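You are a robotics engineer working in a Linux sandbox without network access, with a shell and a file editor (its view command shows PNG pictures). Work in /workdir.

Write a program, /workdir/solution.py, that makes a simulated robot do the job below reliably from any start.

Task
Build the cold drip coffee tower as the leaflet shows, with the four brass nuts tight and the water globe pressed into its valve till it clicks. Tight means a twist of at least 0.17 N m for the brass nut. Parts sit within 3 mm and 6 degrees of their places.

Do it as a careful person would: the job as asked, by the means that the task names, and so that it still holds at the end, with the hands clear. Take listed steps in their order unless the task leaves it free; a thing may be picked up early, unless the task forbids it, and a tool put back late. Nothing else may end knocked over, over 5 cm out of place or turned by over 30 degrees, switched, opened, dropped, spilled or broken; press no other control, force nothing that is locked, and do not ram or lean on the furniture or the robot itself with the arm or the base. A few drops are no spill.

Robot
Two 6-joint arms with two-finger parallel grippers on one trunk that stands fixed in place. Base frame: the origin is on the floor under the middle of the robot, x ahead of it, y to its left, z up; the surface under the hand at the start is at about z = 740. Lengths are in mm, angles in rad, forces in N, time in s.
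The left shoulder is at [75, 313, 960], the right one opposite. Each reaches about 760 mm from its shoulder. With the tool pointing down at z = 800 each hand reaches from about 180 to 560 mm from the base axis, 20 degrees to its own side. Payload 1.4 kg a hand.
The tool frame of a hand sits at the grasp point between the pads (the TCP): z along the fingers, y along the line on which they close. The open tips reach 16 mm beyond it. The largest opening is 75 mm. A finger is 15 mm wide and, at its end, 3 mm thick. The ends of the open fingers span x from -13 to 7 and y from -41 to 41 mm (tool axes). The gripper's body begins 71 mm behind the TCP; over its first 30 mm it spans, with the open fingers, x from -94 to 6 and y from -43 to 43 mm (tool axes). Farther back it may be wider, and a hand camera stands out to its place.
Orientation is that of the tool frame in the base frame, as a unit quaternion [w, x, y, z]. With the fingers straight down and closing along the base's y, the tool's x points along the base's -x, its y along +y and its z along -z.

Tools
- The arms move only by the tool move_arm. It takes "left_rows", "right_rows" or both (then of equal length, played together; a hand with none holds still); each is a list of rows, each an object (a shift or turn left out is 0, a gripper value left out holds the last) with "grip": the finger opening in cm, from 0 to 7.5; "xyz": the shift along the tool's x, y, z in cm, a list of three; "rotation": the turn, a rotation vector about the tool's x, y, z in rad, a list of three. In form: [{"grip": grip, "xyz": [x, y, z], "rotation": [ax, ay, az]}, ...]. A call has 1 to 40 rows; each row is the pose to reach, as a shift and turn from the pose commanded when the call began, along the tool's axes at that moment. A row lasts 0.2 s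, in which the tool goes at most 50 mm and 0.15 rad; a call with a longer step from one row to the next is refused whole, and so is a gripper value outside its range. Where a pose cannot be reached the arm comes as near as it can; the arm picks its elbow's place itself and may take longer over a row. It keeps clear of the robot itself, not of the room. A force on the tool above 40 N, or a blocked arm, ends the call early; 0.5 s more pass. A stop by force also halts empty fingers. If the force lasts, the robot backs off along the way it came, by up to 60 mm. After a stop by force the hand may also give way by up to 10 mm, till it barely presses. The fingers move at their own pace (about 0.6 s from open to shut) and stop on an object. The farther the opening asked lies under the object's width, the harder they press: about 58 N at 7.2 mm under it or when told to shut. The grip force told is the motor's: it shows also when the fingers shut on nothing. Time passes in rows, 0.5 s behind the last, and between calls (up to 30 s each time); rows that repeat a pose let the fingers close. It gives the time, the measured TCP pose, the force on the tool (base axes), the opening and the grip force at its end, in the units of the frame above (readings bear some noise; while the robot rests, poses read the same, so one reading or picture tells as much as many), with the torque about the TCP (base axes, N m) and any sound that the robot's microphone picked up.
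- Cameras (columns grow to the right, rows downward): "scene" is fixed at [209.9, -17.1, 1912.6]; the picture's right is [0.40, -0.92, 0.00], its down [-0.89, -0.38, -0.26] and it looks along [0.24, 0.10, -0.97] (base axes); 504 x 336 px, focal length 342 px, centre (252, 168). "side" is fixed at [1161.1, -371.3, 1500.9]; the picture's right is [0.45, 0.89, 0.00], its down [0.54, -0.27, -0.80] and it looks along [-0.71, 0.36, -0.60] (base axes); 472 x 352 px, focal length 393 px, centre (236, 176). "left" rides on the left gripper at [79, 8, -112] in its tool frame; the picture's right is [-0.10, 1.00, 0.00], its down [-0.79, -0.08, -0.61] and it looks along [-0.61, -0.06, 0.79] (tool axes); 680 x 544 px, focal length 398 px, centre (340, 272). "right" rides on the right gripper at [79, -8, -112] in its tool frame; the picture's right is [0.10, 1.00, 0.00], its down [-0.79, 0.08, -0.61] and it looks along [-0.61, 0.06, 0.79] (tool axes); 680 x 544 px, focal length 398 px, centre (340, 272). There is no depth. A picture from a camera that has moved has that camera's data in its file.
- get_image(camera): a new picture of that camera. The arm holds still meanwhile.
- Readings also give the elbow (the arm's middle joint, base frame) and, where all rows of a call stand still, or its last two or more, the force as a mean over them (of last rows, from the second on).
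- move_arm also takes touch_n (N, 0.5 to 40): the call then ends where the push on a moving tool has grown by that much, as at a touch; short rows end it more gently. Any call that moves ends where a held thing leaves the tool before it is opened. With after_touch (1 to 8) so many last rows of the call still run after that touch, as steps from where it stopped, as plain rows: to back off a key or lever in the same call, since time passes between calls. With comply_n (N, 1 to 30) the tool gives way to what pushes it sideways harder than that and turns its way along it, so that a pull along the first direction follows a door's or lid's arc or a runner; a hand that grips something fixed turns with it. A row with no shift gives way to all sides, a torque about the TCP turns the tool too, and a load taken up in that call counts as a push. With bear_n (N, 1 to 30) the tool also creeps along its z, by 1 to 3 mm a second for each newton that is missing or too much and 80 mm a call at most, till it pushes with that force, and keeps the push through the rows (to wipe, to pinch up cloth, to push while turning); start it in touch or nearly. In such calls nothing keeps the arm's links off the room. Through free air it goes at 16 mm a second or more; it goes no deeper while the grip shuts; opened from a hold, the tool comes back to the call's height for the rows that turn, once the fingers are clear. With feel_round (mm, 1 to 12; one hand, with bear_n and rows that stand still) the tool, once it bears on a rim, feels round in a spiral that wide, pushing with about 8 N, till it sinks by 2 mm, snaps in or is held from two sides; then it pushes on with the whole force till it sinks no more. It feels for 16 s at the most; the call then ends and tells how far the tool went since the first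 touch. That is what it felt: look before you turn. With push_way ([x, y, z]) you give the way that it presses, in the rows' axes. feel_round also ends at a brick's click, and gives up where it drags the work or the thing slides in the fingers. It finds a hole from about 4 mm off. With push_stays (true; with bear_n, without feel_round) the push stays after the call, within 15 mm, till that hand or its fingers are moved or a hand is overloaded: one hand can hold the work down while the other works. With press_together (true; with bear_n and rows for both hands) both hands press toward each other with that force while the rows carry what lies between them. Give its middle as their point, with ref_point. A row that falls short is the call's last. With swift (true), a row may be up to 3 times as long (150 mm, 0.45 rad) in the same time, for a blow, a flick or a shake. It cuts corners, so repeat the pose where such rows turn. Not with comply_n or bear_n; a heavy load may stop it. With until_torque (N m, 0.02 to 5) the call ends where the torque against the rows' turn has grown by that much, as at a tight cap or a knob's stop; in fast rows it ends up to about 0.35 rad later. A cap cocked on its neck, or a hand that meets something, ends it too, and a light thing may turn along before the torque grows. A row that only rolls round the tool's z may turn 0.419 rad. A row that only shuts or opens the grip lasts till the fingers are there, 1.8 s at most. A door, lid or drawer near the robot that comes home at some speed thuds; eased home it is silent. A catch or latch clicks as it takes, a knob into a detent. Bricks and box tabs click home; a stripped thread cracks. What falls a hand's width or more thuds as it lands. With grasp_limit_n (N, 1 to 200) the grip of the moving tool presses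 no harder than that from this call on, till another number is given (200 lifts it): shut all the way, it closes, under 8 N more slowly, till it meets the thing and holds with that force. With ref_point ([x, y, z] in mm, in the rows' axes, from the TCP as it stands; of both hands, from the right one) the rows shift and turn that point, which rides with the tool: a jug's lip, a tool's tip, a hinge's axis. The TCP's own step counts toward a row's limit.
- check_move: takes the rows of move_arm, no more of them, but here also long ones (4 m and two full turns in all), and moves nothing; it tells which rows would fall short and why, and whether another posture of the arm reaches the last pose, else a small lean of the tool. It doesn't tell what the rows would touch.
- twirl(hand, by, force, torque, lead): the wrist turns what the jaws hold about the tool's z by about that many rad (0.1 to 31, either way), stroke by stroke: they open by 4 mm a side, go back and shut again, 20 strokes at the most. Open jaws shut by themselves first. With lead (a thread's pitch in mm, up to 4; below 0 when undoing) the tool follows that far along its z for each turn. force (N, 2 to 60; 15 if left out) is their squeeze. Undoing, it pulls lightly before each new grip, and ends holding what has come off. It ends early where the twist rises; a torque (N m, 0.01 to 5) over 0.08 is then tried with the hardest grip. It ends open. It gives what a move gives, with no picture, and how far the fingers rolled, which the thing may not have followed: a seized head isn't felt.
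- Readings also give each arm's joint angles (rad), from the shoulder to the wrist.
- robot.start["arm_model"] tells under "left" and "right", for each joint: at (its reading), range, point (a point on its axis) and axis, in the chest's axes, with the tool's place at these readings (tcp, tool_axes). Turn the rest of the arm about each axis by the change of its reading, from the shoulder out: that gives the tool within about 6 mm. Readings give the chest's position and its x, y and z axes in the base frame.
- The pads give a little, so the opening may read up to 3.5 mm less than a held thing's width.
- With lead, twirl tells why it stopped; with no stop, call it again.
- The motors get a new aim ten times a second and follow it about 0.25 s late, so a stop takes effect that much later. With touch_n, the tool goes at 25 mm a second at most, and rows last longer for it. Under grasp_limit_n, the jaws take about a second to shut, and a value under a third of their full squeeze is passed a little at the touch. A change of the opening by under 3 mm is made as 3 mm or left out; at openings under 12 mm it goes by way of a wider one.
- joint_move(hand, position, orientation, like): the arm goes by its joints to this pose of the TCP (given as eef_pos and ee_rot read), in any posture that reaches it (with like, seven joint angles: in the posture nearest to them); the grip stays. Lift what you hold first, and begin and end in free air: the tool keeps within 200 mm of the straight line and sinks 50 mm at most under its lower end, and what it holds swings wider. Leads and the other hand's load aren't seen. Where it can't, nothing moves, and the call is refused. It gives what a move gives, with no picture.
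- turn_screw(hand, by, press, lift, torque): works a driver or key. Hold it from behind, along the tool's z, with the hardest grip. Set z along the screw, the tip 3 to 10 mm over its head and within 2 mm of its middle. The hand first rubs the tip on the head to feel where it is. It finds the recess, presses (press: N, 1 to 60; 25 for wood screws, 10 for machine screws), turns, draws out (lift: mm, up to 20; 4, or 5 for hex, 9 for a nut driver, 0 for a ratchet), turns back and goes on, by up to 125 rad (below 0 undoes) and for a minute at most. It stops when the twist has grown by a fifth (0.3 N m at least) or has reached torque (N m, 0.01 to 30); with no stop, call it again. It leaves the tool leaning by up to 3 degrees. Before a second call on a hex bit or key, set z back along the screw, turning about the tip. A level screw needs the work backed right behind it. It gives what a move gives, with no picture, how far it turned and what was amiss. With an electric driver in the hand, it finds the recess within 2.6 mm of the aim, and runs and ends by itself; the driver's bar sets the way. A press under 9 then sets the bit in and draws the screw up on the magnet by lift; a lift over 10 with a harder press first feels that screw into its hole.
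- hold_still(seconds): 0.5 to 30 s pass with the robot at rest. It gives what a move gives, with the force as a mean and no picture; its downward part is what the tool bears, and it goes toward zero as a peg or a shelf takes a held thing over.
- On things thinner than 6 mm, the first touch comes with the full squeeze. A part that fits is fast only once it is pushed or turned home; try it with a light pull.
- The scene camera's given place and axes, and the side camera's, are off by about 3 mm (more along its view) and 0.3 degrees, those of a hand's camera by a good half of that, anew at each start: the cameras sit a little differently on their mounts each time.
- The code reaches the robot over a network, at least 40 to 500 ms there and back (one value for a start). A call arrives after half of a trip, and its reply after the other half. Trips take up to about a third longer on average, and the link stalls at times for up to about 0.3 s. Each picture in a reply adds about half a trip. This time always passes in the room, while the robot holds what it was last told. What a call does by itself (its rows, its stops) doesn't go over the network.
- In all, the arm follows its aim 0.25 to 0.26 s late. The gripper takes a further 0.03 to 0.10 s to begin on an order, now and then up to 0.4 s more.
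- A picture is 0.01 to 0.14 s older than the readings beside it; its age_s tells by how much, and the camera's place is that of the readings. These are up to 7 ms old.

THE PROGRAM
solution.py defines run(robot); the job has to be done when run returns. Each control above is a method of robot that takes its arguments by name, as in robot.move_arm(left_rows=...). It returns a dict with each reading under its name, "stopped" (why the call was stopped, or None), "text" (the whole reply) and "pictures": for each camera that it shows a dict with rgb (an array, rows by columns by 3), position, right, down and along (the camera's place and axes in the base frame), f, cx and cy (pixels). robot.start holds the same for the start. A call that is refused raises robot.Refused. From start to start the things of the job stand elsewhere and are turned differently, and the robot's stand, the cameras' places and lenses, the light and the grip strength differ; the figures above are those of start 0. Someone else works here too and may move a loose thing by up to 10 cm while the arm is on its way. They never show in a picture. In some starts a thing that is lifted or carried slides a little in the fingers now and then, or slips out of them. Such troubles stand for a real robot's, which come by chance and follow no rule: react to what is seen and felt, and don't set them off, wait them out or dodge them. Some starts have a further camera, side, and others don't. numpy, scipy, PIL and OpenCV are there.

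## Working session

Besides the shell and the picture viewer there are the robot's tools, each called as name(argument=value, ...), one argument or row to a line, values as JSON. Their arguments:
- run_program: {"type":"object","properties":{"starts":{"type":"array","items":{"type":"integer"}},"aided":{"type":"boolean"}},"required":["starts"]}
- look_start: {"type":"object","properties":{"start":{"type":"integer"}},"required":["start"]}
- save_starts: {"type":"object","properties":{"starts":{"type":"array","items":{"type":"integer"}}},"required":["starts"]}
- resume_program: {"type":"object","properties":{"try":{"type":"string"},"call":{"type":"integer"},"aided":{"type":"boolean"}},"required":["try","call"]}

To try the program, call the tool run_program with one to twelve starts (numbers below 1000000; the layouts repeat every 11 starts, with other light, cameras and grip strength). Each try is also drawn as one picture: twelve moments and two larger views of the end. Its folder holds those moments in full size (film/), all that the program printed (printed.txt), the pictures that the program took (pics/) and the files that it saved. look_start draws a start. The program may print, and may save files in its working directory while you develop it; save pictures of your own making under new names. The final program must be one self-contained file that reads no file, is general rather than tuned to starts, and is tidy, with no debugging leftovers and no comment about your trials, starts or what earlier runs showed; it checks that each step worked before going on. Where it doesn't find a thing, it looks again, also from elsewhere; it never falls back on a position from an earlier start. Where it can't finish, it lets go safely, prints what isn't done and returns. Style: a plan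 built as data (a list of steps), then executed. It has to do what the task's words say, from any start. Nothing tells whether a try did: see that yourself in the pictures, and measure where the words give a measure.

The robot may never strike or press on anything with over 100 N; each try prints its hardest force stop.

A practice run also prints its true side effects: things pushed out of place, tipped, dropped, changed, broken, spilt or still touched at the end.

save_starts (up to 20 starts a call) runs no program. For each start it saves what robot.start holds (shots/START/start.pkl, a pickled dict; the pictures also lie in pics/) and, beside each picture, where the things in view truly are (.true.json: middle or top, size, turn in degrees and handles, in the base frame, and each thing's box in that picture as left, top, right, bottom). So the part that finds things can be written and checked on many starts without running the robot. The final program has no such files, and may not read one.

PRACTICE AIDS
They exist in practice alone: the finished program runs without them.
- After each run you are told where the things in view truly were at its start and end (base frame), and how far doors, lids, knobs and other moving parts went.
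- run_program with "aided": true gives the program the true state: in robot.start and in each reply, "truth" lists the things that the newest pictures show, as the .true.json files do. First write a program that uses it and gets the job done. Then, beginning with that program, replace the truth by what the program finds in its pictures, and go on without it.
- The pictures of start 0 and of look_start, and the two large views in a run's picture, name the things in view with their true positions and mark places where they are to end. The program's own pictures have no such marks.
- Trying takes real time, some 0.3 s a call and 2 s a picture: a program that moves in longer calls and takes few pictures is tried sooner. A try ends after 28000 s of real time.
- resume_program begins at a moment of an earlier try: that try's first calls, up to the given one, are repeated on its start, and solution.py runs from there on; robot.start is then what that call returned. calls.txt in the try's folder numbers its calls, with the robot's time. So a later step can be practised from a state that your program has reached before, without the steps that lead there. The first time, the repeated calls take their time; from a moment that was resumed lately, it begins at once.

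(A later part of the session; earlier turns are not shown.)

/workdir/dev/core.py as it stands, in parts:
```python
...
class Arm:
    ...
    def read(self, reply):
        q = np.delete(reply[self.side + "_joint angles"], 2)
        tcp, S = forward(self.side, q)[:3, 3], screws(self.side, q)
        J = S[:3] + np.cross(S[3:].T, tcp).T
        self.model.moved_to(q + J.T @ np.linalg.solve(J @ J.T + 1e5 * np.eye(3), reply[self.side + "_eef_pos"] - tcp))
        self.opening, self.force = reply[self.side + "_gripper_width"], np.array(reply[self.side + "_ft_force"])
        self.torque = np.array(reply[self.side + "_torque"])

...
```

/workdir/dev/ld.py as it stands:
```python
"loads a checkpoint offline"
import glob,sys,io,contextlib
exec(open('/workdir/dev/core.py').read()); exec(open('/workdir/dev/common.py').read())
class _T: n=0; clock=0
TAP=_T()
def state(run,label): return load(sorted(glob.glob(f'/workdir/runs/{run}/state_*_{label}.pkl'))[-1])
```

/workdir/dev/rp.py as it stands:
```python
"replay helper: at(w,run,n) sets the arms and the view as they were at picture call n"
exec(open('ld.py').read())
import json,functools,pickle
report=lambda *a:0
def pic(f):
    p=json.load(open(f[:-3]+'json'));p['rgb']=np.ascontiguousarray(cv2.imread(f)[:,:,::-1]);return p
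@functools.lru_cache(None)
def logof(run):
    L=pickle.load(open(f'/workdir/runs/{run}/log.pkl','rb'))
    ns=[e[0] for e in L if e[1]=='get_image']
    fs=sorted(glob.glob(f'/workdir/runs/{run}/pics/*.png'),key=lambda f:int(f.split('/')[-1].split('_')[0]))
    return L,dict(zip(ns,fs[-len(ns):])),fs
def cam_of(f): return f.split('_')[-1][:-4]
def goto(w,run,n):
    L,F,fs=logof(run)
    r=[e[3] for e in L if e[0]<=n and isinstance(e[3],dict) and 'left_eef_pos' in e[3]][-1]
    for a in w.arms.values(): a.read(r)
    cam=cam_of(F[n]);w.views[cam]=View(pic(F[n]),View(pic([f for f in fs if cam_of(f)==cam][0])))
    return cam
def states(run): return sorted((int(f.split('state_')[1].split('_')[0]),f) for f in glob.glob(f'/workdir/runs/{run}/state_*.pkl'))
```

run_program(
  starts=[56,1030,83,84,85,86,87,88,89,90,91,92],
)

```text
start 56: the program ran to its end; ended at 2450 s after 1001 calls; force stops 0; side effects: none; picture: runs/039_start56/film.png
truly, at the start (base frame, mm): stone tower base middle [494.0, 31.0, 754.0], turned -87.0 degrees; amber carafe middle [507.0, -214.0, 785.0], turned -91.0 degrees; dark pillar middle [373.0, 373.0, 825.0], turned -91.0 degrees; pale pillar middle [423.0, 373.0, 825.0], turned -91.0 degrees; dark pillar middle [372.0, 323.0, 825.0], turned -91.0 degrees; pale pillar middle [422.0, 323.0, 825.0], turned -91.0 degrees; dark pillar middle [372.0, 273.0, 825.0], turned -91.0 degrees; pale pillar middle [422.0, 273.0, 825.0], turned -91.0 degrees; dark pillar middle [371.0, 223.0, 825.0], turned -91.0 degrees; pale pillar middle [421.0, 223.0, 825.0], turned -91.0 degrees; tower shelf middle [558.0, 213.0, 746.0], turned -5.0 degrees; tower shelf middle [567.0, 371.0, 746.0], turned -5.0 degrees; glass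 grounds cup middle [657.0, -65.0, 796.0], turned -77.0 degrees; white filter disc middle [420.0, -253.0, 778.0], turned -67.0 degrees; brass drip valve middle [675.0, -145.0, 777.0], turned -77.0 degrees; globe lid middle [382.0, -338.0, 756.0], turned -112.0 degrees
truly, at the end (base frame, mm): stone tower base middle [417.0, 7.0, 754.0], turned -57.0 degrees; amber carafe middle [417.0, 7.0, 808.0], turned -73.0 degrees; dark pillar middle [418.0, -77.0, 829.0], turned -149.0 degrees; pale pillar middle [341.0, 40.0, 961.0], turned -151.0 degrees; dark pillar middle [341.0, 40.0, 829.0], turned -149.0 degrees; pale pillar middle [418.0, -77.0, 961.0], turned -151.0 degrees; dark pillar middle [493.0, -27.0, 829.0], turned -149.0 degrees; pale pillar middle [493.0, -27.0, 961.0], turned -151.0 degrees; dark pillar middle [416.0, 90.0, 829.0], turned -149.0 degrees; pale pillar middle [416.0, 90.0, 961.0], turned -151.0 degrees; tower shelf middle [417.0, 7.0, 1011.0], turned -57.0 degrees; tower shelf middle [417.0, 7.0, 889.0], turned -57.0 degrees; glass grounds cup middle [417.0, 6.0, 911.0], turned -56.0 degrees; white filter disc middle [418.0, 6.0, 936.0], turned -32.0 degrees; brass drip valve middle [419.0, 5.0, 1014.0], turned -57.0 degrees; globe lid middle [418.0, 7.0, 1135.0], turned -49.0 degrees
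calls 1001 clock 2450.1 real 7512

start 1030: the program ran to its end; ended at 2521 s after 957 calls; force stops 0; side effects: none; picture: runs/039_start1030/film.png
truly, at the start (base frame, mm): stone tower base middle [505.0, 37.0, 754.0], turned -79.0 degrees; amber carafe middle [449.0, -140.0, 785.0], turned -93.0 degrees; dark pillar middle [345.0, 347.0, 825.0], turned -89.0 degrees; pale pillar middle [395.0, 348.0, 825.0], turned -89.0 degrees; dark pillar middle [346.0, 297.0, 825.0], turned -89.0 degrees; pale pillar middle [396.0, 298.0, 825.0], turned -89.0 degrees; dark pillar middle [347.0, 247.0, 825.0], turned -89.0 degrees; pale pillar middle [397.0, 248.0, 825.0], turned -89.0 degrees; dark pillar middle [348.0, 197.0, 825.0], turned -89.0 degrees; pale pillar middle [398.0, 198.0, 825.0], turned -89.0 degrees; tower shelf middle [573.0, 222.0, 746.0], turned -5.0 degrees; tower shelf middle [564.0, 381.0, 746.0], turned -3.0 degrees; glass grounds cup middle [651.0, -120.0, 796.0], turned -98.0 degrees; white filter disc middle [525.0, -236.0, 778.0], turned -129.0 degrees; brass drip valve middle [640.0, -201.0, 777.0], turned -98.0 degrees; globe lid middle [462.0, -371.0, 756.0], turned -66.0 degrees
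truly, at the end (base frame, mm): stone tower base middle [434.0, 12.0, 754.0], turned -63.0 degrees; amber carafe middle [433.0, 12.0, 808.0], turned -79.0 degrees; dark pillar middle [426.0, -70.0, 829.0], turned -155.0 degrees; pale pillar middle [426.0, -70.0, 961.0], turned -157.0 degrees; dark pillar middle [362.0, 54.0, 829.0], turned -155.0 degrees; pale pillar middle [442.0, 95.0, 961.0], turned -157.0 degrees; dark pillar middle [442.0, 95.0, 829.0], turned -155.0 degrees; pale pillar middle [362.0, 54.0, 961.0], turned -157.0 degrees; dark pillar middle [506.0, -29.0, 829.0], turned -155.0 degrees; pale pillar middle [506.0, -29.0, 961.0], turned -157.0 degrees; tower shelf middle [434.0, 12.0, 1011.0], turned -63.0 degrees; tower shelf middle [434.0, 12.0, 889.0], turned -63.0 degrees; glass grounds cup middle [434.0, 13.0, 911.0], turned -80.0 degrees; white filter disc middle [433.0, 14.0, 936.0], turned -102.0 degrees; brass drip valve middle [435.0, 10.0, 1014.0], turned -62.0 degrees; globe lid middle [433.0, 12.0, 1135.0], turned -9.0 degrees
calls 957 clock 2519.9 real 7768

start 83: the program ran to its end; ended at 2163 s after 945 calls; force stops 0; side effects: none; picture: runs/039_start83/film.png
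truly, at the start (base frame, mm): stone tower base middle [494.0, 19.0, 754.0], turned -83.0 degrees; amber carafe middle [404.0, -143.0, 785.0], turned -79.0 degrees; dark pillar middle [331.0, 345.0, 825.0], turned -86.0 degrees; pale pillar middle [380.0, 348.0, 825.0], turned -86.0 degrees; dark pillar middle [334.0, 295.0, 825.0], turned -86.0 degrees; pale pillar middle [384.0, 298.0, 825.0], turned -86.0 degrees; dark pillar middle [338.0, 245.0, 825.0], turned -86.0 degrees; pale pillar middle [388.0, 249.0, 825.0], turned -86.0 degrees; dark pillar middle [342.0, 195.0, 825.0], turned -86.0 degrees; pale pillar middle [392.0, 199.0, 825.0], turned -86.0 degrees; tower shelf middle [562.0, 205.0, 746.0], turned 6.0 degrees; tower shelf middle [522.0, 362.0, 746.0], turned -5.0 degrees; glass grounds cup middle [600.0, -169.0, 796.0], turned -60.0 degrees; white filter disc middle [480.0, -245.0, 778.0], turned -89.0 degrees; brass drip valve middle [640.0, -240.0, 777.0], turned -60.0 degrees; globe lid middle [488.0, -374.0, 756.0], turned -122.0 degrees
truly, at the end (base frame, mm): stone tower base middle [417.0, 9.0, 754.0], turned -47.0 degrees; amber carafe middle [416.0, 9.0, 808.0], turned -67.0 degrees; dark pillar middle [336.0, 29.0, 829.0], turned -138.0 degrees; pale pillar middle [336.0, 29.0, 961.0], turned -140.0 degrees; dark pillar middle [432.0, -73.0, 829.0], turned -138.0 degrees; pale pillar middle [432.0, -72.0, 961.0], turned -140.0 degrees; dark pillar middle [401.0, 91.0, 829.0], turned -138.0 degrees; pale pillar middle [401.0, 91.0, 961.0], turned -140.0 degrees; dark pillar middle [498.0, -11.0, 829.0], turned -138.0 degrees; pale pillar middle [498.0, -11.0, 961.0], turned -140.0 degrees; tower shelf middle [417.0, 9.0, 1011.0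], turned -47.0 degrees; tower shelf middle [417.0, 9.0, 889.0], turned -47.0 degrees; glass grounds cup middle [417.0, 10.0, 911.0], turned -17.0 degrees; white filter disc middle [416.0, 10.0, 936.0], turned -58.0 degrees; brass drip valve middle [418.0, 8.0, 1014.0], turned -46.0 degrees; globe lid middle [417.0, 9.0, 1135.0], turned -64.0 degrees
calls 945 clock 2163.3 real 7211

start 84: the program ran to its end; ended at 2469 s after 1042 calls; force stops 0; side effects: none; picture: runs/039_start84/film.png
truly, at the start (base frame, mm): stone tower base middle [505.0, 37.0, 754.0], turned -79.0 degrees; amber carafe middle [449.0, -140.0, 785.0], turned -93.0 degrees; dark pillar middle [345.0, 347.0, 825.0], turned -89.0 degrees; pale pillar middle [395.0, 348.0, 825.0], turned -89.0 degrees; dark pillar middle [346.0, 297.0, 825.0], turned -89.0 degrees; pale pillar middle [396.0, 298.0, 825.0], turned -89.0 degrees; dark pillar middle [347.0, 247.0, 825.0], turned -89.0 degrees; pale pillar middle [397.0, 248.0, 825.0], turned -89.0 degrees; dark pillar middle [348.0, 197.0, 825.0], turned -89.0 degrees; pale pillar middle [398.0, 198.0, 825.0], turned -89.0 degrees; tower shelf middle [573.0, 222.0, 746.0], turned -5.0 degrees; tower shelf middle [564.0, 381.0, 746.0], turned -3.0 degrees; glass grounds cup middle [651.0, -120.0, 796.0], turned -98.0 degrees; white filter disc middle [525.0, -236.0, 778.0], turned -129.0 degrees; brass drip valve middle [640.0, -201.0, 777.0], turned -98.0 degrees; globe lid middle [462.0, -371.0, 756.0], turned -66.0 degrees
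truly, at the end (base frame, mm): stone tower base middle [439.0, 12.0, 754.0], turned -63.0 degrees; amber carafe middle [440.0, 11.0, 808.0], turned -79.0 degrees; pale pillar middle [431.0, -71.0, 961.0], turned -157.0 degrees; dark pillar middle [431.0, -71.0, 829.0], turned -155.0 degrees; pale pillar middle [368.0, 54.0, 961.0], turned -157.0 degrees; dark pillar middle [448.0, 95.0, 829.0], turned -155.0 degrees; pale pillar middle [448.0, 95.0, 961.0], turned -157.0 degrees; dark pillar middle [511.0, -30.0, 829.0], turned -155.0 degrees; pale pillar middle [511.0, -30.0, 961.0], turned -157.0 degrees; tower shelf middle [439.0, 12.0, 1011.0], turned -63.0 degrees; tower shelf middle [439.0, 12.0, 889.0], turned -63.0 degrees; glass grounds cup middle [439.0, 12.0, 911.0], turned -78.0 degrees; white filter disc middle [439.0, 12.0, 936.0], turned -103.0 degrees; brass drip valve middle [440.0, 10.0, 1014.0], turned -64.0 degrees; globe lid middle [440.0, 12.0, 1135.0], turned -23.0 degrees; brass nut middle [448.0, 95.0, 1025.0], turned -144.0 degrees
calls 1042 clock 2469.2 real 8055

start 85: the program ran to its end; ended at 2653 s after 1111 calls; force stops 0; side effects: none; picture: runs/039_start85/film.png
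truly, at the start (base frame, mm): stone tower base middle [676.0, 12.0, 754.0], turned -65.0 degrees; amber carafe middle [520.0, -128.0, 785.0], turned -85.0 degrees; dark pillar middle [433.0, 353.0, 825.0], turned -79.0 degrees; pale pillar middle [482.0, 363.0, 825.0], turned -79.0 degrees; dark pillar middle [443.0, 304.0, 825.0], turned -79.0 degrees; pale pillar middle [492.0, 313.0, 825.0], turned -79.0 degrees; dark pillar middle [452.0, 255.0, 825.0], turned -79.0 degrees; pale pillar middle [501.0, 264.0, 825.0], turned -79.0 degrees; dark pillar middle [462.0, 206.0, 825.0], turned -79.0 degrees; pale pillar middle [511.0, 215.0, 825.0], turned -79.0 degrees; tower shelf middle [637.0, 224.0, 746.0], turned -2.0 degrees; tower shelf middle [689.0, 403.0, 746.0], turned -1.0 degrees; glass grounds cup middle [730.0, -162.0, 796.0], turned -63.0 degrees; white filter disc middle [446.0, -232.0, 778.0], turned -116.0 degrees; brass drip valve middle [768.0, -235.0, 777.0], turned -63.0 degrees; globe lid middle [473.0, -327.0, 756.0], turned -84.0 degrees
truly, at the end (base frame, mm): stone tower base middle [465.0, 15.0, 754.0], turned -76.0 degrees; amber carafe middle [465.0, 16.0, 808.0], turned -72.0 degrees; dark pillar middle [439.0, -64.0, 829.0], turned -168.0 degrees; pale pillar middle [439.0, -64.0, 961.0], turned -170.0 degrees; dark pillar middle [404.0, 72.0, 829.0], turned -168.0 degrees; pale pillar middle [404.0, 72.0, 961.0], turned -170.0 degrees; dark pillar middle [526.0, -42.0, 829.0], turned -168.0 degrees; pale pillar middle [526.0, -42.0, 961.0], turned -170.0 degrees; dark pillar middle [492.0, 94.0, 829.0], turned -78.0 degrees; pale pillar middle [492.0, 94.0, 961.0], turned -80.0 degrees; tower shelf middle [465.0, 15.0, 1011.0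], turned -76.0 degrees; tower shelf middle [465.0, 15.0, 889.0], turned -76.0 degrees; glass grounds cup middle [465.0, 15.0, 911.0], turned -68.0 degrees; white filter disc middle [465.0, 15.0, 936.0], turned -84.0 degrees; brass drip valve middle [466.0, 13.0, 1014.0], turned -73.0 degrees; globe lid middle [466.0, 15.0, 1135.0], turned -38.0 degrees
calls 1111 clock 2652.6 real 8272

start 86: the program ran to its end; ended at 2470 s after 1020 calls; force stops 0; side effects: none; picture: runs/039_start86/film.png
truly, at the start (base frame, mm): stone tower base middle [568.0, 28.0, 754.0], turned -109.0 degrees; amber carafe middle [519.0, -220.0, 785.0], turned -60.0 degrees; dark pillar middle [343.0, 332.0, 825.0], turned -72.0 degrees; pale pillar middle [390.0, 347.0, 825.0], turned -72.0 degrees; dark pillar middle [358.0, 284.0, 825.0], turned -72.0 degrees; pale pillar middle [405.0, 299.0, 825.0], turned -72.0 degrees; dark pillar middle [373.0, 236.0, 825.0], turned -72.0 degrees; pale pillar middle [420.0, 251.0, 825.0], turned -72.0 degrees; dark pillar middle [388.0, 189.0, 825.0], turned -72.0 degrees; pale pillar middle [435.0, 204.0, 825.0], turned -72.0 degrees; tower shelf middle [577.0, 221.0, 746.0], turned 8.0 degrees; tower shelf middle [578.0, 408.0, 746.0], turned -11.0 degrees; glass grounds cup middle [663.0, -157.0, 796.0], turned -97.0 degrees; white filter disc middle [412.0, -224.0, 778.0], turned -121.0 degrees; brass drip valve middle [654.0, -238.0, 777.0], turned -97.0 degrees; globe lid middle [421.0, -345.0, 756.0], turned -97.0 degrees
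truly, at the end (base frame, mm): stone tower base middle [410.0, 4.0, 754.0], turned -54.0 degrees; amber carafe middle [409.0, 4.0, 808.0], turned -40.0 degrees; dark pillar middle [414.0, -79.0, 829.0], turned -146.0 degrees; pale pillar middle [333.0, 34.0, 961.0], turned -148.0 degrees; dark pillar middle [333.0, 34.0, 829.0], turned -146.0 degrees; pale pillar middle [414.0, -79.0, 961.0], turned -148.0 degrees; dark pillar middle [487.0, -27.0, 829.0], turned -146.0 degrees; pale pillar middle [487.0, -27.0, 961.0], turned -148.0 degrees; dark pillar middle [406.0, 87.0, 829.0], turned -146.0 degrees; pale pillar middle [406.0, 87.0, 961.0], turned -148.0 degrees; tower shelf middle [410.0, 4.0, 1011.0], turned -54.0 degrees; tower shelf middle [410.0, 4.0, 889.0], turned -54.0 degrees; glass grounds cup middle [410.0, 3.0, 911.0], turned -69.0 degrees; white filter disc middle [409.0, 3.0, 936.0], turned -101.0 degrees; brass drip valve middle [412.0, 2.0, 1014.0], turned -54.0 degrees; globe lid middle [411.0, 4.0, 1135.0], turned -48.0 degrees
calls 1020 clock 2470.1 real 7573

start 87: the program ran to its end; ended at 2490 s after 1018 calls; force stops 0; side effects: none; picture: runs/039_start87/film.png
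truly, at the start (base frame, mm): stone tower base middle [570.0, 10.0, 754.0], turned -106.0 degrees; amber carafe middle [403.0, -146.0, 785.0], turned -81.0 degrees; dark pillar middle [393.0, 384.0, 825.0], turned -112.0 degrees; pale pillar middle [439.0, 365.0, 825.0], turned -112.0 degrees; dark pillar middle [374.0, 337.0, 825.0], turned -112.0 degrees; pale pillar middle [421.0, 319.0, 825.0], turned -112.0 degrees; dark pillar middle [355.0, 291.0, 825.0], turned -112.0 degrees; pale pillar middle [402.0, 272.0, 825.0], turned -112.0 degrees; dark pillar middle [337.0, 245.0, 825.0], turned -112.0 degrees; pale pillar middle [383.0, 226.0, 825.0], turned -112.0 degrees; tower shelf middle [626.0, 206.0, 746.0], turned 4.0 degrees; tower shelf middle [596.0, 390.0, 746.0], turned -10.0 degrees; glass grounds cup middle [603.0, -176.0, 796.0], turned -78.0 degrees; white filter disc middle [393.0, -252.0, 778.0], turned -90.0 degrees; brass drip valve middle [620.0, -256.0, 777.0], turned -78.0 degrees; globe lid middle [496.0, -246.0, 756.0], turned -78.0 degrees
truly, at the end (base frame, mm): stone tower base middle [423.0, 1.0, 754.0], turned -63.0 degrees; amber carafe middle [423.0, 1.0, 808.0], turned -57.0 degrees; dark pillar middle [415.0, -81.0, 829.0], turned -155.0 degrees; pale pillar middle [352.0, 44.0, 961.0], turned -157.0 degrees; dark pillar middle [352.0, 44.0, 829.0], turned -155.0 degrees; pale pillar middle [415.0, -81.0, 961.0], turned -157.0 degrees; dark pillar middle [432.0, 84.0, 829.0], turned -155.0 degrees; pale pillar middle [495.0, -41.0, 961.0], turned -157.0 degrees; dark pillar middle [495.0, -41.0, 829.0], turned -155.0 degrees; pale pillar middle [432.0, 84.0, 961.0], turned -157.0 degrees; tower shelf middle [423.0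, 1.0, 889.0], turned -63.0 degrees; tower shelf middle [423.0, 1.0, 1011.0], turned -63.0 degrees; glass grounds cup middle [423.0, 1.0, 911.0], turned -48.0 degrees; white filter disc middle [423.0, 1.0, 936.0], turned -62.0 degrees; brass drip valve middle [424.0, -1.0, 1014.0], turned -63.0 degrees; globe lid middle [423.0, 1.0, 1135.0], turned -37.0 degrees
calls 1018 clock 2489.5 real 7687

start 88: the program ran to its end; ended at 2483 s after 917 calls; force stops 0; side effects: none; picture: runs/039_start88/film.png
truly, at the start (base frame, mm): stone tower base middle [507.0, 21.0, 754.0], turned -82.0 degrees; amber carafe middle [440.0, -147.0, 785.0], turned -102.0 degrees; dark pillar middle [390.0, 399.0, 825.0], turned -94.0 degrees; pale pillar middle [440.0, 396.0, 825.0], turned -94.0 degrees; dark pillar middle [386.0, 349.0, 825.0], turned -94.0 degrees; pale pillar middle [436.0, 346.0, 825.0], turned -94.0 degrees; dark pillar middle [383.0, 300.0, 825.0], turned -94.0 degrees; pale pillar middle [433.0, 296.0, 825.0], turned -94.0 degrees; dark pillar middle [379.0, 250.0, 825.0], turned -94.0 degrees; pale pillar middle [429.0, 246.0, 825.0], turned -94.0 degrees; tower shelf middle [635.0, 226.0, 746.0], turned -2.0 degrees; tower shelf middle [584.0, 385.0, 746.0], turned -7.0 degrees; glass grounds cup middle [659.0, -15.0, 796.0], turned -68.0 degrees; white filter disc middle [544.0, -144.0, 778.0], turned -71.0 degrees; brass drip valve middle [691.0, -90.0, 777.0], turned -68.0 degrees; globe lid middle [520.0, -346.0, 756.0], turned -79.0 degrees
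truly, at the end (base frame, mm): stone tower base middle [420.0, 0.0, 754.0], turned -60.0 degrees; amber carafe middle [420.0, 0.0, 808.0], turned -73.0 degrees; dark pillar middle [416.0, -83.0, 829.0], turned -152.0 degrees; pale pillar middle [346.0, 38.0, 961.0], turned -154.0 degrees; dark pillar middle [346.0, 38.0, 829.0], turned -152.0 degrees; pale pillar middle [416.0, -83.0, 961.0], turned -154.0 degrees; dark pillar middle [494.0, -39.0, 829.0], turned -152.0 degrees; pale pillar middle [424.0, 83.0, 961.0], turned -154.0 degrees; dark pillar middle [424.0, 83.0, 829.0], turned -152.0 degrees; pale pillar middle [494.0, -39.0, 961.0], turned -154.0 degrees; tower shelf middle [420.0, 0.0, 889.0], turned -60.0 degrees; tower shelf middle [420.0, 0.0, 1011.0], turned -60.0 degrees; glass grounds cup middle [420.0, 0.0, 911.0], turned -91.0 degrees; white filter disc middle [420.0, 0.0, 936.0], turned -41.0 degrees; brass drip valve middle [421.0, -2.0, 1014.0], turned -60.0 degrees; globe lid middle [419.0, -1.0, 1135.0], turned -33.0 degrees
calls 917 clock 2481.8 real 7482

start 89: the program ran to its end; ended at 2210 s after 907 calls; force stops 0; side effects: none; picture: runs/039_start89/film.png
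truly, at the start (base frame, mm): stone tower base middle [494.0, 31.0, 754.0], turned -87.0 degrees; amber carafe middle [507.0, -214.0, 785.0], turned -91.0 degrees; dark pillar middle [373.0, 373.0, 825.0], turned -91.0 degrees; pale pillar middle [423.0, 373.0, 825.0], turned -91.0 degrees; dark pillar middle [372.0, 323.0, 825.0], turned -91.0 degrees; pale pillar middle [422.0, 323.0, 825.0], turned -91.0 degrees; dark pillar middle [372.0, 273.0, 825.0], turned -91.0 degrees; pale pillar middle [422.0, 273.0, 825.0], turned -91.0 degrees; dark pillar middle [371.0, 223.0, 825.0], turned -91.0 degrees; pale pillar middle [421.0, 223.0, 825.0], turned -91.0 degrees; tower shelf middle [558.0, 213.0, 746.0], turned -5.0 degrees; tower shelf middle [567.0, 371.0, 746.0], turned -5.0 degrees; glass grounds cup middle [657.0, -65.0, 796.0], turned -77.0 degrees; white filter disc middle [420.0, -253.0, 778.0], turned -67.0 degrees; brass drip valve middle [675.0, -145.0, 777.0], turned -77.0 degrees; globe lid middle [382.0, -338.0, 756.0], turned -112.0 degrees
truly, at the end (base frame, mm): stone tower base middle [417.0, 7.0, 754.0], turned -56.0 degrees; amber carafe middle [417.0, 7.0, 808.0], turned -75.0 degrees; dark pillar middle [419.0, -76.0, 829.0], turned -148.0 degrees; pale pillar middle [341.0, 40.0, 961.0], turned -150.0 degrees; dark pillar middle [341.0, 40.0, 829.0], turned -148.0 degrees; pale pillar middle [419.0, -76.0, 961.0], turned -150.0 degrees; dark pillar middle [494.0, -26.0, 829.0], turned -148.0 degrees; pale pillar middle [494.0, -26.0, 961.0], turned -150.0 degrees; dark pillar middle [416.0, 90.0, 829.0], turned -148.0 degrees; pale pillar middle [416.0, 90.0, 961.0], turned -150.0 degrees; tower shelf middle [417.0, 7.0, 1011.0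], turned -56.0 degrees; tower shelf middle [417.0, 7.0, 889.0], turned -56.0 degrees; glass grounds cup middle [417.0, 7.0, 911.0], turned -70.0 degrees; white filter disc middle [417.0, 7.0, 936.0], turned -33.0 degrees; brass drip valve middle [418.0, 5.0, 1014.0], turned -56.0 degrees; globe lid middle [417.0, 7.0, 1135.0], turned -49.0 degrees
calls 907 clock 2209.5 real 7181

start 90: the program ran to its end; ended at 2559 s after 999 calls; force stops 0; side effects: none; picture: runs/039_start90/film.png
truly, at the start (base frame, mm): stone tower base middle [572.0, 33.0, 754.0], turned -72.0 degrees; amber carafe middle [452.0, -136.0, 785.0], turned -64.0 degrees; dark pillar middle [368.0, 349.0, 825.0], turned -96.0 degrees; pale pillar middle [418.0, 343.0, 825.0], turned -96.0 degrees; dark pillar middle [363.0, 299.0, 825.0], turned -96.0 degrees; pale pillar middle [412.0, 294.0, 825.0], turned -96.0 degrees; dark pillar middle [357.0, 250.0, 825.0], turned -96.0 degrees; pale pillar middle [407.0, 244.0, 825.0], turned -96.0 degrees; dark pillar middle [351.0, 200.0, 825.0], turned -96.0 degrees; pale pillar middle [401.0, 194.0, 825.0], turned -96.0 degrees; tower shelf middle [551.0, 217.0, 746.0], turned 3.0 degrees; tower shelf middle [578.0, 390.0, 746.0], turned 7.0 degrees; glass grounds cup middle [591.0, -188.0, 796.0], turned -82.0 degrees; white filter disc middle [450.0, -243.0, 778.0], turned -66.0 degrees; brass drip valve middle [602.0, -269.0, 777.0], turned -82.0 degrees; globe lid middle [485.0, -367.0, 756.0], turned -74.0 degrees
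truly, at the end (base frame, mm): stone tower base middle [455.0, 17.0, 754.0], turned -60.0 degrees; amber carafe middle [455.0, 17.0, 808.0], turned -53.0 degrees; dark pillar middle [380.0, 54.0, 829.0], turned -152.0 degrees; pale pillar middle [451.0, -67.0, 961.0], turned -154.0 degrees; dark pillar middle [458.0, 100.0, 829.0], turned -151.0 degrees; pale pillar middle [380.0, 54.0, 961.0], turned -153.0 degrees; dark pillar middle [451.0, -67.0, 829.0], turned -152.0 degrees; pale pillar middle [458.0, 100.0, 961.0], turned -153.0 degrees; dark pillar middle [529.0, -21.0, 829.0], turned -151.0 degrees; pale pillar middle [529.0, -21.0, 961.0], turned -153.0 degrees; tower shelf middle [455.0, 17.0, 1011.0], turned -60.0 degrees; tower shelf middle [455.0, 17.0, 889.0], turned -60.0 degrees; glass grounds cup middle [455.0, 17.0, 911.0], turned -44.0 degrees; white filter disc middle [455.0, 17.0, 936.0], turned -35.0 degrees; brass drip valve middle [455.0, 15.0, 1014.0], turned -59.0 degrees; globe lid middle [454.0, 16.0, 1135.0], turned -30.0 degrees
calls 999 clock 2558.5 real 7912

start 91: the program ran to its end; ended at 2746 s after 1144 calls; force stops 0; side effects: none; picture: runs/039_start91/film.png
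truly, at the start (base frame, mm): stone tower base middle [563.0, 30.0, 754.0], turned -116.0 degrees; amber carafe middle [432.0, -150.0, 785.0], turned -93.0 degrees; dark pillar middle [362.0, 344.0, 825.0], turned -80.0 degrees; pale pillar middle [411.0, 352.0, 825.0], turned -80.0 degrees; dark pillar middle [370.0, 294.0, 825.0], turned -80.0 degrees; pale pillar middle [420.0, 303.0, 825.0], turned -80.0 degrees; dark pillar middle [379.0, 245.0, 825.0], turned -80.0 degrees; pale pillar middle [428.0, 253.0, 825.0], turned -80.0 degrees; dark pillar middle [387.0, 196.0, 825.0], turned -80.0 degrees; pale pillar middle [436.0, 204.0, 825.0], turned -80.0 degrees; tower shelf middle [605.0, 223.0, 746.0], turned 1.0 degrees; tower shelf middle [625.0, 371.0, 746.0], turned 4.0 degrees; glass grounds cup middle [541.0, -195.0, 796.0], turned -84.0 degrees; white filter disc middle [445.0, -264.0, 778.0], turned -100.0 degrees; brass drip valve middle [549.0, -276.0, 777.0], turned -84.0 degrees; globe lid middle [445.0, -361.0, 756.0], turned -84.0 degrees
truly, at the end (base frame, mm): stone tower base middle [418.0, -7.0, 754.0], turned -46.0 degrees; amber carafe middle [419.0, -7.0, 808.0], turned -61.0 degrees; dark pillar middle [434.0, -89.0, 829.0], turned -138.0 degrees; pale pillar middle [434.0, -89.0, 961.0], turned -140.0 degrees; dark pillar middle [337.0, 12.0, 829.0], turned -138.0 degrees; pale pillar middle [337.0, 12.0, 961.0], turned -140.0 degrees; dark pillar middle [402.0, 75.0, 829.0], turned -138.0 degrees; pale pillar middle [499.0, -26.0, 961.0], turned -140.0 degrees; dark pillar middle [499.0, -26.0, 829.0], turned -138.0 degrees; pale pillar middle [402.0, 75.0, 961.0], turned -140.0 degrees; tower shelf middle [418.0, -7.0,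 1011.0], turned -46.0 degrees; tower shelf middle [418.0, -7.0, 889.0], turned -46.0 degrees; glass grounds cup middle [418.0, -7.0, 911.0], turned -46.0 degrees; white filter disc middle [418.0, -7.0, 936.0], turned -56.0 degrees; brass drip valve middle [419.0, -9.0, 1014.0], turned -45.0 degrees; globe lid middle [418.0, -7.0, 1135.0], turned -25.0 degrees
calls 1144 clock 2746.1 real 8343

start 92: the program ran to its end; ended at 2165 s after 920 calls; force stops 1, the hardest at 40 N; side effects: tower cup on the floor; picture: runs/039_start92/film.png
truly, at the start (base frame, mm): stone tower base middle [522.0, 19.0, 754.0], turned -106.0 degrees; amber carafe middle [388.0, -139.0, 785.0], turned -95.0 degrees; dark pillar middle [397.0, 405.0, 825.0], turned -96.0 degrees; pale pillar middle [447.0, 400.0, 825.0], turned -96.0 degrees; dark pillar middle [392.0, 355.0, 825.0], turned -96.0 degrees; pale pillar middle [442.0, 350.0, 825.0], turned -96.0 degrees; dark pillar middle [387.0, 305.0, 825.0], turned -96.0 degrees; pale pillar middle [437.0, 300.0, 825.0], turned -96.0 degrees; dark pillar middle [382.0, 255.0, 825.0], turned -96.0 degrees; pale pillar middle [432.0, 251.0, 825.0], turned -96.0 degrees; tower shelf middle [598.0, 202.0, 746.0], turned 0.0 degrees; tower shelf middle [589.0, 396.0, 746.0], turned -2.0 degrees; glass grounds cup middle [545.0, -156.0, 796.0], turned -91.0 degrees; white filter disc middle [393.0, -250.0, 778.0], turned -81.0 degrees; brass drip valve middle [544.0, -238.0, 777.0], turned -91.0 degrees; globe lid middle [407.0, -337.0, 756.0], turned -69.0 degrees
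truly, at the end (base frame, mm): stone tower base middle [426.0, 5.0, 754.0], turned -49.0 degrees; amber carafe middle [426.0, 6.0, 808.0], turned -64.0 degrees; dark pillar middle [346.0, 28.0, 829.0], turned -139.0 degrees; pale pillar middle [447.0, 400.0, 825.0], turned -96.0 degrees; dark pillar middle [438.0, -78.0, 829.0], turned -139.0 degrees; pale pillar middle [442.0, 350.0, 825.0], turned -96.0 degrees; dark pillar middle [506.0, -18.0, 829.0], turned -139.0 degrees; pale pillar middle [437.0, 300.0, 825.0], turned -96.0 degrees; dark pillar middle [414.0, 87.0, 829.0], turned -138.0 degrees; pale pillar middle [432.0, 250.0, 825.0], turned -96.0 degrees; tower shelf middle [426.0, 5.0, 889.0], turned -49.0 degrees; tower shelf middle [589.0, 396.0, 746.0], turned -2.0 degrees; white filter disc middle [323.0, -199.0, 778.0], turned -83.0 degrees; brass drip valve middle [543.0, -238.0, 777.0], turned -91.0 degrees; globe lid middle [407.0, -337.0, 756.0], turned -69.0 degrees; brass nut middle [410.0, 174.0, 748.0], turned -101.0 degrees
calls 920 clock 2165.2 real 4305
```

```bash
cd /workdir/dev
cat mis.sh; bash mis.sh 039 | cut -c1-200 | head -70
```

```text
#!/bin/bash
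for d in ../runs/$1_start*; do echo "== ${d##*start}: $(grep -E '^[a-z].*: ' $d/out.txt | uniq -c | tr '\n' ';' | sed 's/  */ /g' | cut -c1-420)"; done
== 1030:  1 nut 3: the nut is not where it should be;
== 56: 
== 83: 
== 84:  1 dark pillar 1: the base is not where it should be; 1 nut 1: the nut is not where it should be;
== 85:  1 cup: the cup slipped from the fingers;
== 86: 
== 87: 
== 88: 
== 89: 
== 90:  1 base: the base is not where it should be;
== 91:  1 base: the nut slipped from the fingers; 1 nut 3: the nut slipped from the fingers; 1 nut 4: the nut is not where it should be; 2 valve: the valve slipped from the fingers;
== 92:  1 carafe: the carafe slipped from the fingers; 1 cup: the cup slipped from the fingers; 9 cup: the cup is nowhere to be seen;
```

View /workdir/runs/039_start92/film.png

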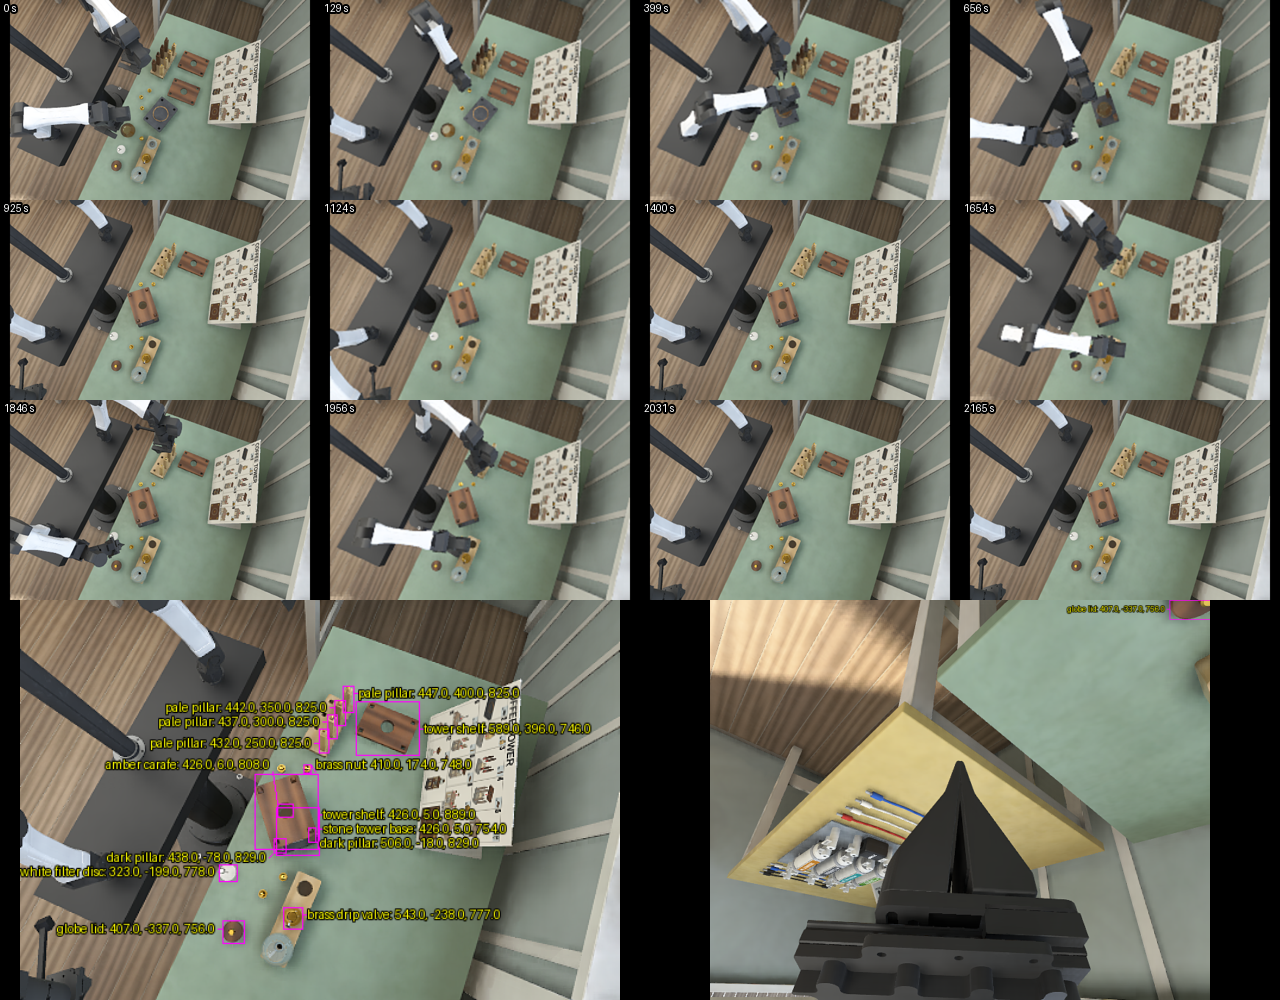

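```bash
cd /workdir/dev; grep -n "STOP\|slipped\|fit \|aside\|MISHAP" ../runs/039_start92/out.txt | cut -c1-200 | head -40; echo; awk '/fit cup/{f=1} f{print; n++} n>26{exit}' ../runs/039_start92/out.txt | cut -c1-220; cat g.sh
```

```text
158:[43 t98] aside left [338. 140. 740.] 0.0 0.0 
159:[43 t98] fit nut left 0.25 16.0 [-1.2   0.69 19.79] 24 0.0
216:[65 t148] aside left [408. 170. 740.] 0.0 0.0 
217:[65 t148] fit nut left 0.31 16.0 [-1.2   0.69 19.79] 24 0.0
282:[89 t205] aside right [ 438. -220.  740.] 0.0 0.0 
283:[89 t205] fit nut right 0.31 23.0 [-2.01 -2.01 19.53] 24 0.0
379:[143 t304] fit carafe right 0.31 23.0 [-2.47 -1.42 85.83] 46 0.02
393:[151 t323] STOP right stopped in row 2 (right hand): the force on the tool passed its limit at 40 N (the readings are from after the stop); the commanded pose is now the measured one 44.9 [2.  1.4
395:[153 t327] STOP right stopped in row 8 (right hand): the held thing left the tool; the commanded pose is now the measured one 0.0 [0.5 0.  0.2] None
396:carafe: the carafe slipped from the fingers
407:    raise Trouble(f"the {part.name} slipped from the fingers")
408:<run_path>.Trouble: the carafe slipped from the fingers
409:[157 t327] MISHAP
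439:[165 t352] fit carafe right 0.32 16.0 [-1.34 -0.36 86.09] 46 0.02
547:[195 t409] fit dark pillar left 0.55 44.0 [-0.   -3.52 91.77] 20 0.03
637:[227 t488] fit dark pillar left 0.35 23.0 [-0.   -3.01 92.98] 20 0.1
731:[255 t546] fit dark pillar left 0.53 44.0 [-0.   -3.52 91.77] 20 0.19
854:[288 t623] fit dark pillar left 0.36 23.0 [-0.   -3.01 92.98] 20 0.15
949:[314 t679] fit shelf left 0.4 37.0 [ -5.62 -40.    17.79] 40 0.08
1030:[339 t726] fit cup right 0.37 37.0 [ 0.88 -3.29 33.19] 55 0.05
1039:[349 t756] STOP right stopped in row 8 (right hand): the held thing left the tool; the commanded pose is now the measured one 0.0 [-0.4  0.3  0.1] None
1040:cup: the cup slipped from the fingers
1051:    raise Trouble(f"the {part.name} slipped from the fingers")
1052:<run_path>.Trouble: the cup slipped from the fingers
1053:[353 t756] MISHAP
1357:[413 t912] MISHAP
1582:[464 t1047] MISHAP
1935:[535 t1240] MISHAP
2209:[594 t1387] MISHAP
2553:[663 t1556] MISHAP
2781:[714 t1683] MISHAP
3129:[782 t1844] MISHAP
3492:[856 t2018] MISHAP
3781:[918 t2155] MISHAP

[339 t726] fit cup right 0.37 37.0 [ 0.88 -3.29 33.19] 55 0.05
      right glass rack ok 0.69 s0 n71 d[-0.8  0.2 -0.6]
      right dark pillar ok 0.72 s2 n62 d[-0.3  0.1 -0.2]
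      right cup ok 0.67 s1 n226 d[ 0.3  0.2 -0.3]
      right glass rack ok 0.64 s1 n114 d[-0.6 -0.1 -0.2]
      right cup ok 0.73 s1 n226 d[ 0.4  0.2 -0. ]
[345 t746] pick miss [ 1.52 -0.07 -0.06] [-0.05  0.32  0.09]
[347 t750] closed 52.6 [0.19 0.38 0.68] [-0.1   0.02  0.07]
[348 t753] lifted 52.6 [-1.2 -0.1 -3.7]
[349 t756] STOP right stopped in row 8 (right hand): the held thing left the tool; the commanded pose is now the measured one 0.0 [-0.4  0.3  0.1] None
cup: the cup slipped from the fingers
Traceback (most recent call last):
  File "solution.py", line 1126, in travel
    self.ride(way or self.route(goal, 7), **options)
    ~~~~~~~~~^^^^^^^^^^^^^^^^^^^^^^^^^^^^^^^^^^^^^^^
  File "solution.py", line 1144, in ride
    if self.follow(qs, **options)["stopped"]:
       ~~~~~~~~~~~^^^^^^^^^^^^^^^
  File "solution.py", line 1092, in follow
    reply = self.send(self.leading(start, qs, push), **options)
  File "solution.py", line 1059, in send
    raise Trouble(f"the {part.name} slipped from the fingers")
<run_path>.Trouble: the cup slipped from the fingers
[353 t756] MISHAP
      right glass rack ok 0.64 s4 n294 d[-1.3  1.7 -0.2]
      right base ok 0.64 s1 n92 d[-0.2  0.3  0.5]
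      right dark pillar ok 0.63 s6 n77 d[-0.7 -0.2  0.2]
#!/bin/bash
# g.sh run first last [all]: notes between two call numbers
awk -v a=$2 -v b=$3 -v all=$4 '/^\[[0-9]+ t/{split(substr($1,2),x," ");n=x[1]+0} n>=a&&n<=b&&(all||!/^      /)&&!/^  File|^    [^ ]|^Traceback|^(solution\.)?Trouble|^ *[~^]+$/' /workdir/runs/$1/out.txt | sed 's/  */ /g;s/\[ /[/g;s/ \]/]/g' | uniq | cut -c1-170
```

```bash
cd /workdir/dev; sed -n 379,395p ../runs/039_start92/out.txt | cut -c1-330; cat > /tmp/q.py <<'E'
exec(open('rp.py').read())
L,F,fs=logof('039_start92')
for e in L:
    if 148<=e[0]<=153 or 347<=e[0]<=349:
        r=e[3]; rows=e[2].get('right_rows',[])
        print(e[0],e[1],len(rows),np.round(r.get('right_eef_pos',0)),r.get('right_gripper_width'),r.get('right_ft_force'),r.get('heard'),(r.get('stopped') or '')[:60])
        if e[0] in (151,349): print([ (np.round(x['xyz'],1).tolist(),x.get('grip')) for x in rows][:14]); print(r['text'][:600])
print({n:F[n].split('/')[-1] for n in F if 349<n<356})
E
python3 /tmp/q.py; grep -n "slipped" -B3 ../runs/039_start{85,91}/out.txt | grep "STOP\|lifted" | cut -c1-170
```

```text
[143 t304] fit carafe right 0.31 23.0 [-2.47 -1.42 85.83] 46 0.02
      right base ok 0.66 s4 n439 d[-2.5  0.7 -0.1]
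      right shelf ok 0.63 s3 n210 d[0.4 0.5 1.4]
      right shelf ok 0.64 s1 n203 d[-0.1  0.5  0.2]
      right pale pillar ok 0.65 s1 n163 d[-0.1  0.   0.3]
      right glass rack ok 0.71 s3 n147 d[0.4 0.5 0.3]
      right carafe ok 0.55 s2 n142 d[-0.8 -0.8  0.4]
      right base ok 0.65 s2 n433 d[ 0.4 -0.3 -0.2]
      right shelf ok 0.64 s1 n208 d[ 0.6 -0.1  0.2]
      right shelf ok 0.64 s0 n195 d[0.2 0.1 0.1]
      right pale pillar ok 0.66 s1 n149 d[0.3 0.  0.1]
      right glass rack ok 0.68 s1 n141 d[0.2 0.2 0.2]
      right carafe ok 0.55 s1 n147 d[-0.2 -0.2  0.3]
[149 t320] pick miss [-0.55 -1.42 -0.29] [ 0.23 -0.05  0.02]
[151 t323] STOP right stopped in row 2 (right hand): the force on the tool passed its limit at 40 N (the readings are from after the stop); the commanded pose is now the measured one 44.9 [2.  1.4 1.5] None
[151 t323] closed 44.9 [-2.3  -1.03 -4.44] [ 0.22 -0.4   0.22]
[153 t327] STOP right stopped in row 8 (right hand): the held thing left the tool; the commanded pose is now the measured one 0.0 [0.5 0.  0.2] None
148 get_image 0 0 None None None 
149 move_arm 6 [ 387. -135.  825.] 63.7 [0.5, 0.5, 2.2] None 
150 move_arm 10 [ 386. -134.  824.] 63.7 [-0.9, -1.9, 0.2] None 
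151 move_arm 3 [ 387. -135.  830.] 44.9 [2.0, 1.4, 1.5] None stopped in row 2 (right hand): the force on the tool passed 
[([0.0, 0.0, 0.0], 0.0), ([0.0, 0.0, 0.0], 0.0), ([0.0, 0.0, 0.0], 0.0)]
clock: 323.4
left_eef_pos: [220.5, 502.6, 1024.6]
left_ee_rot: [0.166, -0.436, 0.881, 0.076]
left_ft_force: [-1.0, 1.2, -0.1]
left_torque: [0.0, -0.02, -0.01]
left_gripper_width: 18.9
left_grip_force: 0.1
left_joint angles: [-0.908, -0.208, 0.0, 1.834, 1.148, 1.564, 0.014]
left_elbow: [38.9, 272.9, 1217.8]
right_eef_pos: [387.1, -135.0, 829.6]
right_ee_rot: [0.207, -0.271, 0.938, 0.063]
right_ft_force: [2.0, 1.4, 1.5]
right_torque: [-0.13, 0.09, 0.0]
right_gripper_width: 44.9
right_grip_force: 60.2
right_joint angles: [0.456, 0.305, 0.0, 2.122, 0.281, 1.52, -0.094]
right_elbow: [148.9, -256.0,
152 joint_move 0 [ 387. -135.  830.] 44.9 [1.1, -0.2, -0.6] None 
153 move_arm 8 [ 388. -134.  855.] 0.0 [0.5, 0.0, 0.2] None stopped in row 8 (right hand): the held thing left the tool;
347 move_arm 3 [ 543. -154.  814.] 52.6 [0.1, 0.1, -0.3] None 
348 move_arm 14 [ 542. -155.  860.] 52.6 [-1.2, -0.1, -3.7] None 
349 move_arm 18 [510. -81. 988.] 0.0 [-0.4, 0.3, 0.1] None stopped in row 8 (right hand): the held thing left the tool;
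[([-0.2, -0.0, -0.3], None), ([-1.0, -0.0, -1.3], None), ([-1.4, -0.1, -1.8], None), ([-1.9, 0.9, -2.4], None), ([-3.2, 2.7, -4.1], None), ([-4.8, 5.0, -6.5], None), ([-6.2, 7.3, -9.1], None), ([-7.0, 9.0, -11.1], None), ([-7.3, 9.6, -11.9], None), ([-6.3, 10.5, -11.2], None), ([-5.4, 13.0, -11.7], None), ([-4.1, 16.0, -12.6], None), ([-3.0, 18.4, -13.4], None), ([-2.5, 19.3, -13.7], None)]
clock: 756.4
left_eef_pos: [215.1, 497.5, 1015.9]
left_ee_rot: [0.151, -0.432, 0.886, 0.076]
left_ft_force: [0.2, -0.1, -0.6]
left_torque: [0.03, 0.01, 0.01]
left_gripper_width: 57.6
left_grip_force: 0.0
left_joint angles: [-0.902, -0.215, 0.0, 1.869, 1.148, 1.574, 0.003]
left_elbow: [38.1, 271.9, 1217.9]
right_eef_pos: [510.3, -80.8, 987.9]
right_ee_rot: [0.384, -0.235, 0.887, 0.098]
right_ft_force: [-0.4, 0.3, 0.1]
right_torque: [-0.03, -0.01, 0.0]
right_gripper_width: 0.0
right_grip_force: 34.2
right_joint angles: [0.442, 0.33, 0.0, 1.58, 0.419, 1.52, -0.056]
right_elbow: [154.9, -255.2, 12
{350: '394_scene.png', 351: '395_right.png', 352: '396_left.png', 353: '397_side.png'}
../runs/039_start85/out.txt-1136-[395 t877] lifted 52.8 [ 7.7  3.1 -5.5]
../runs/039_start85/out.txt-1137-[397 t888] STOP right stopped in row 10 (right hand): the held thing left the tool; the commanded pose is now the measured one 0.0 [ 0.7 
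../runs/039_start91/out.txt-112-[37 t98] STOP right stopped in row 6 (right hand): the held thing left the tool; the commanded pose is now the measured one 0.0 [-0.5 -0.1
../runs/039_start91/out.txt-1898-[814 t1952] STOP left stopped in row 6 (left hand): the held thing left the tool; the commanded pose is now the measured one 0.0 [-0.2  1
../runs/039_start91/out.txt-2178-[1009 t2465] lifted 45.5 [ 0.1  0.  -3.9]
../runs/039_start91/out.txt-2179-[1011 t2475] STOP right stopped in row 5 (right hand): the held thing left the tool; the commanded pose is now the measured one 0.0 [ 0.7
../runs/039_start91/out.txt-2207-[1030 t2504] lifted 45.2 [-0.4 -0.3 -4.5]
../runs/039_start91/out.txt-2208-[1031 t2507] STOP right stopped in row 8 (right hand): the held thing left the tool; the commanded pose is now the measured one 0.0 [0.5 
```

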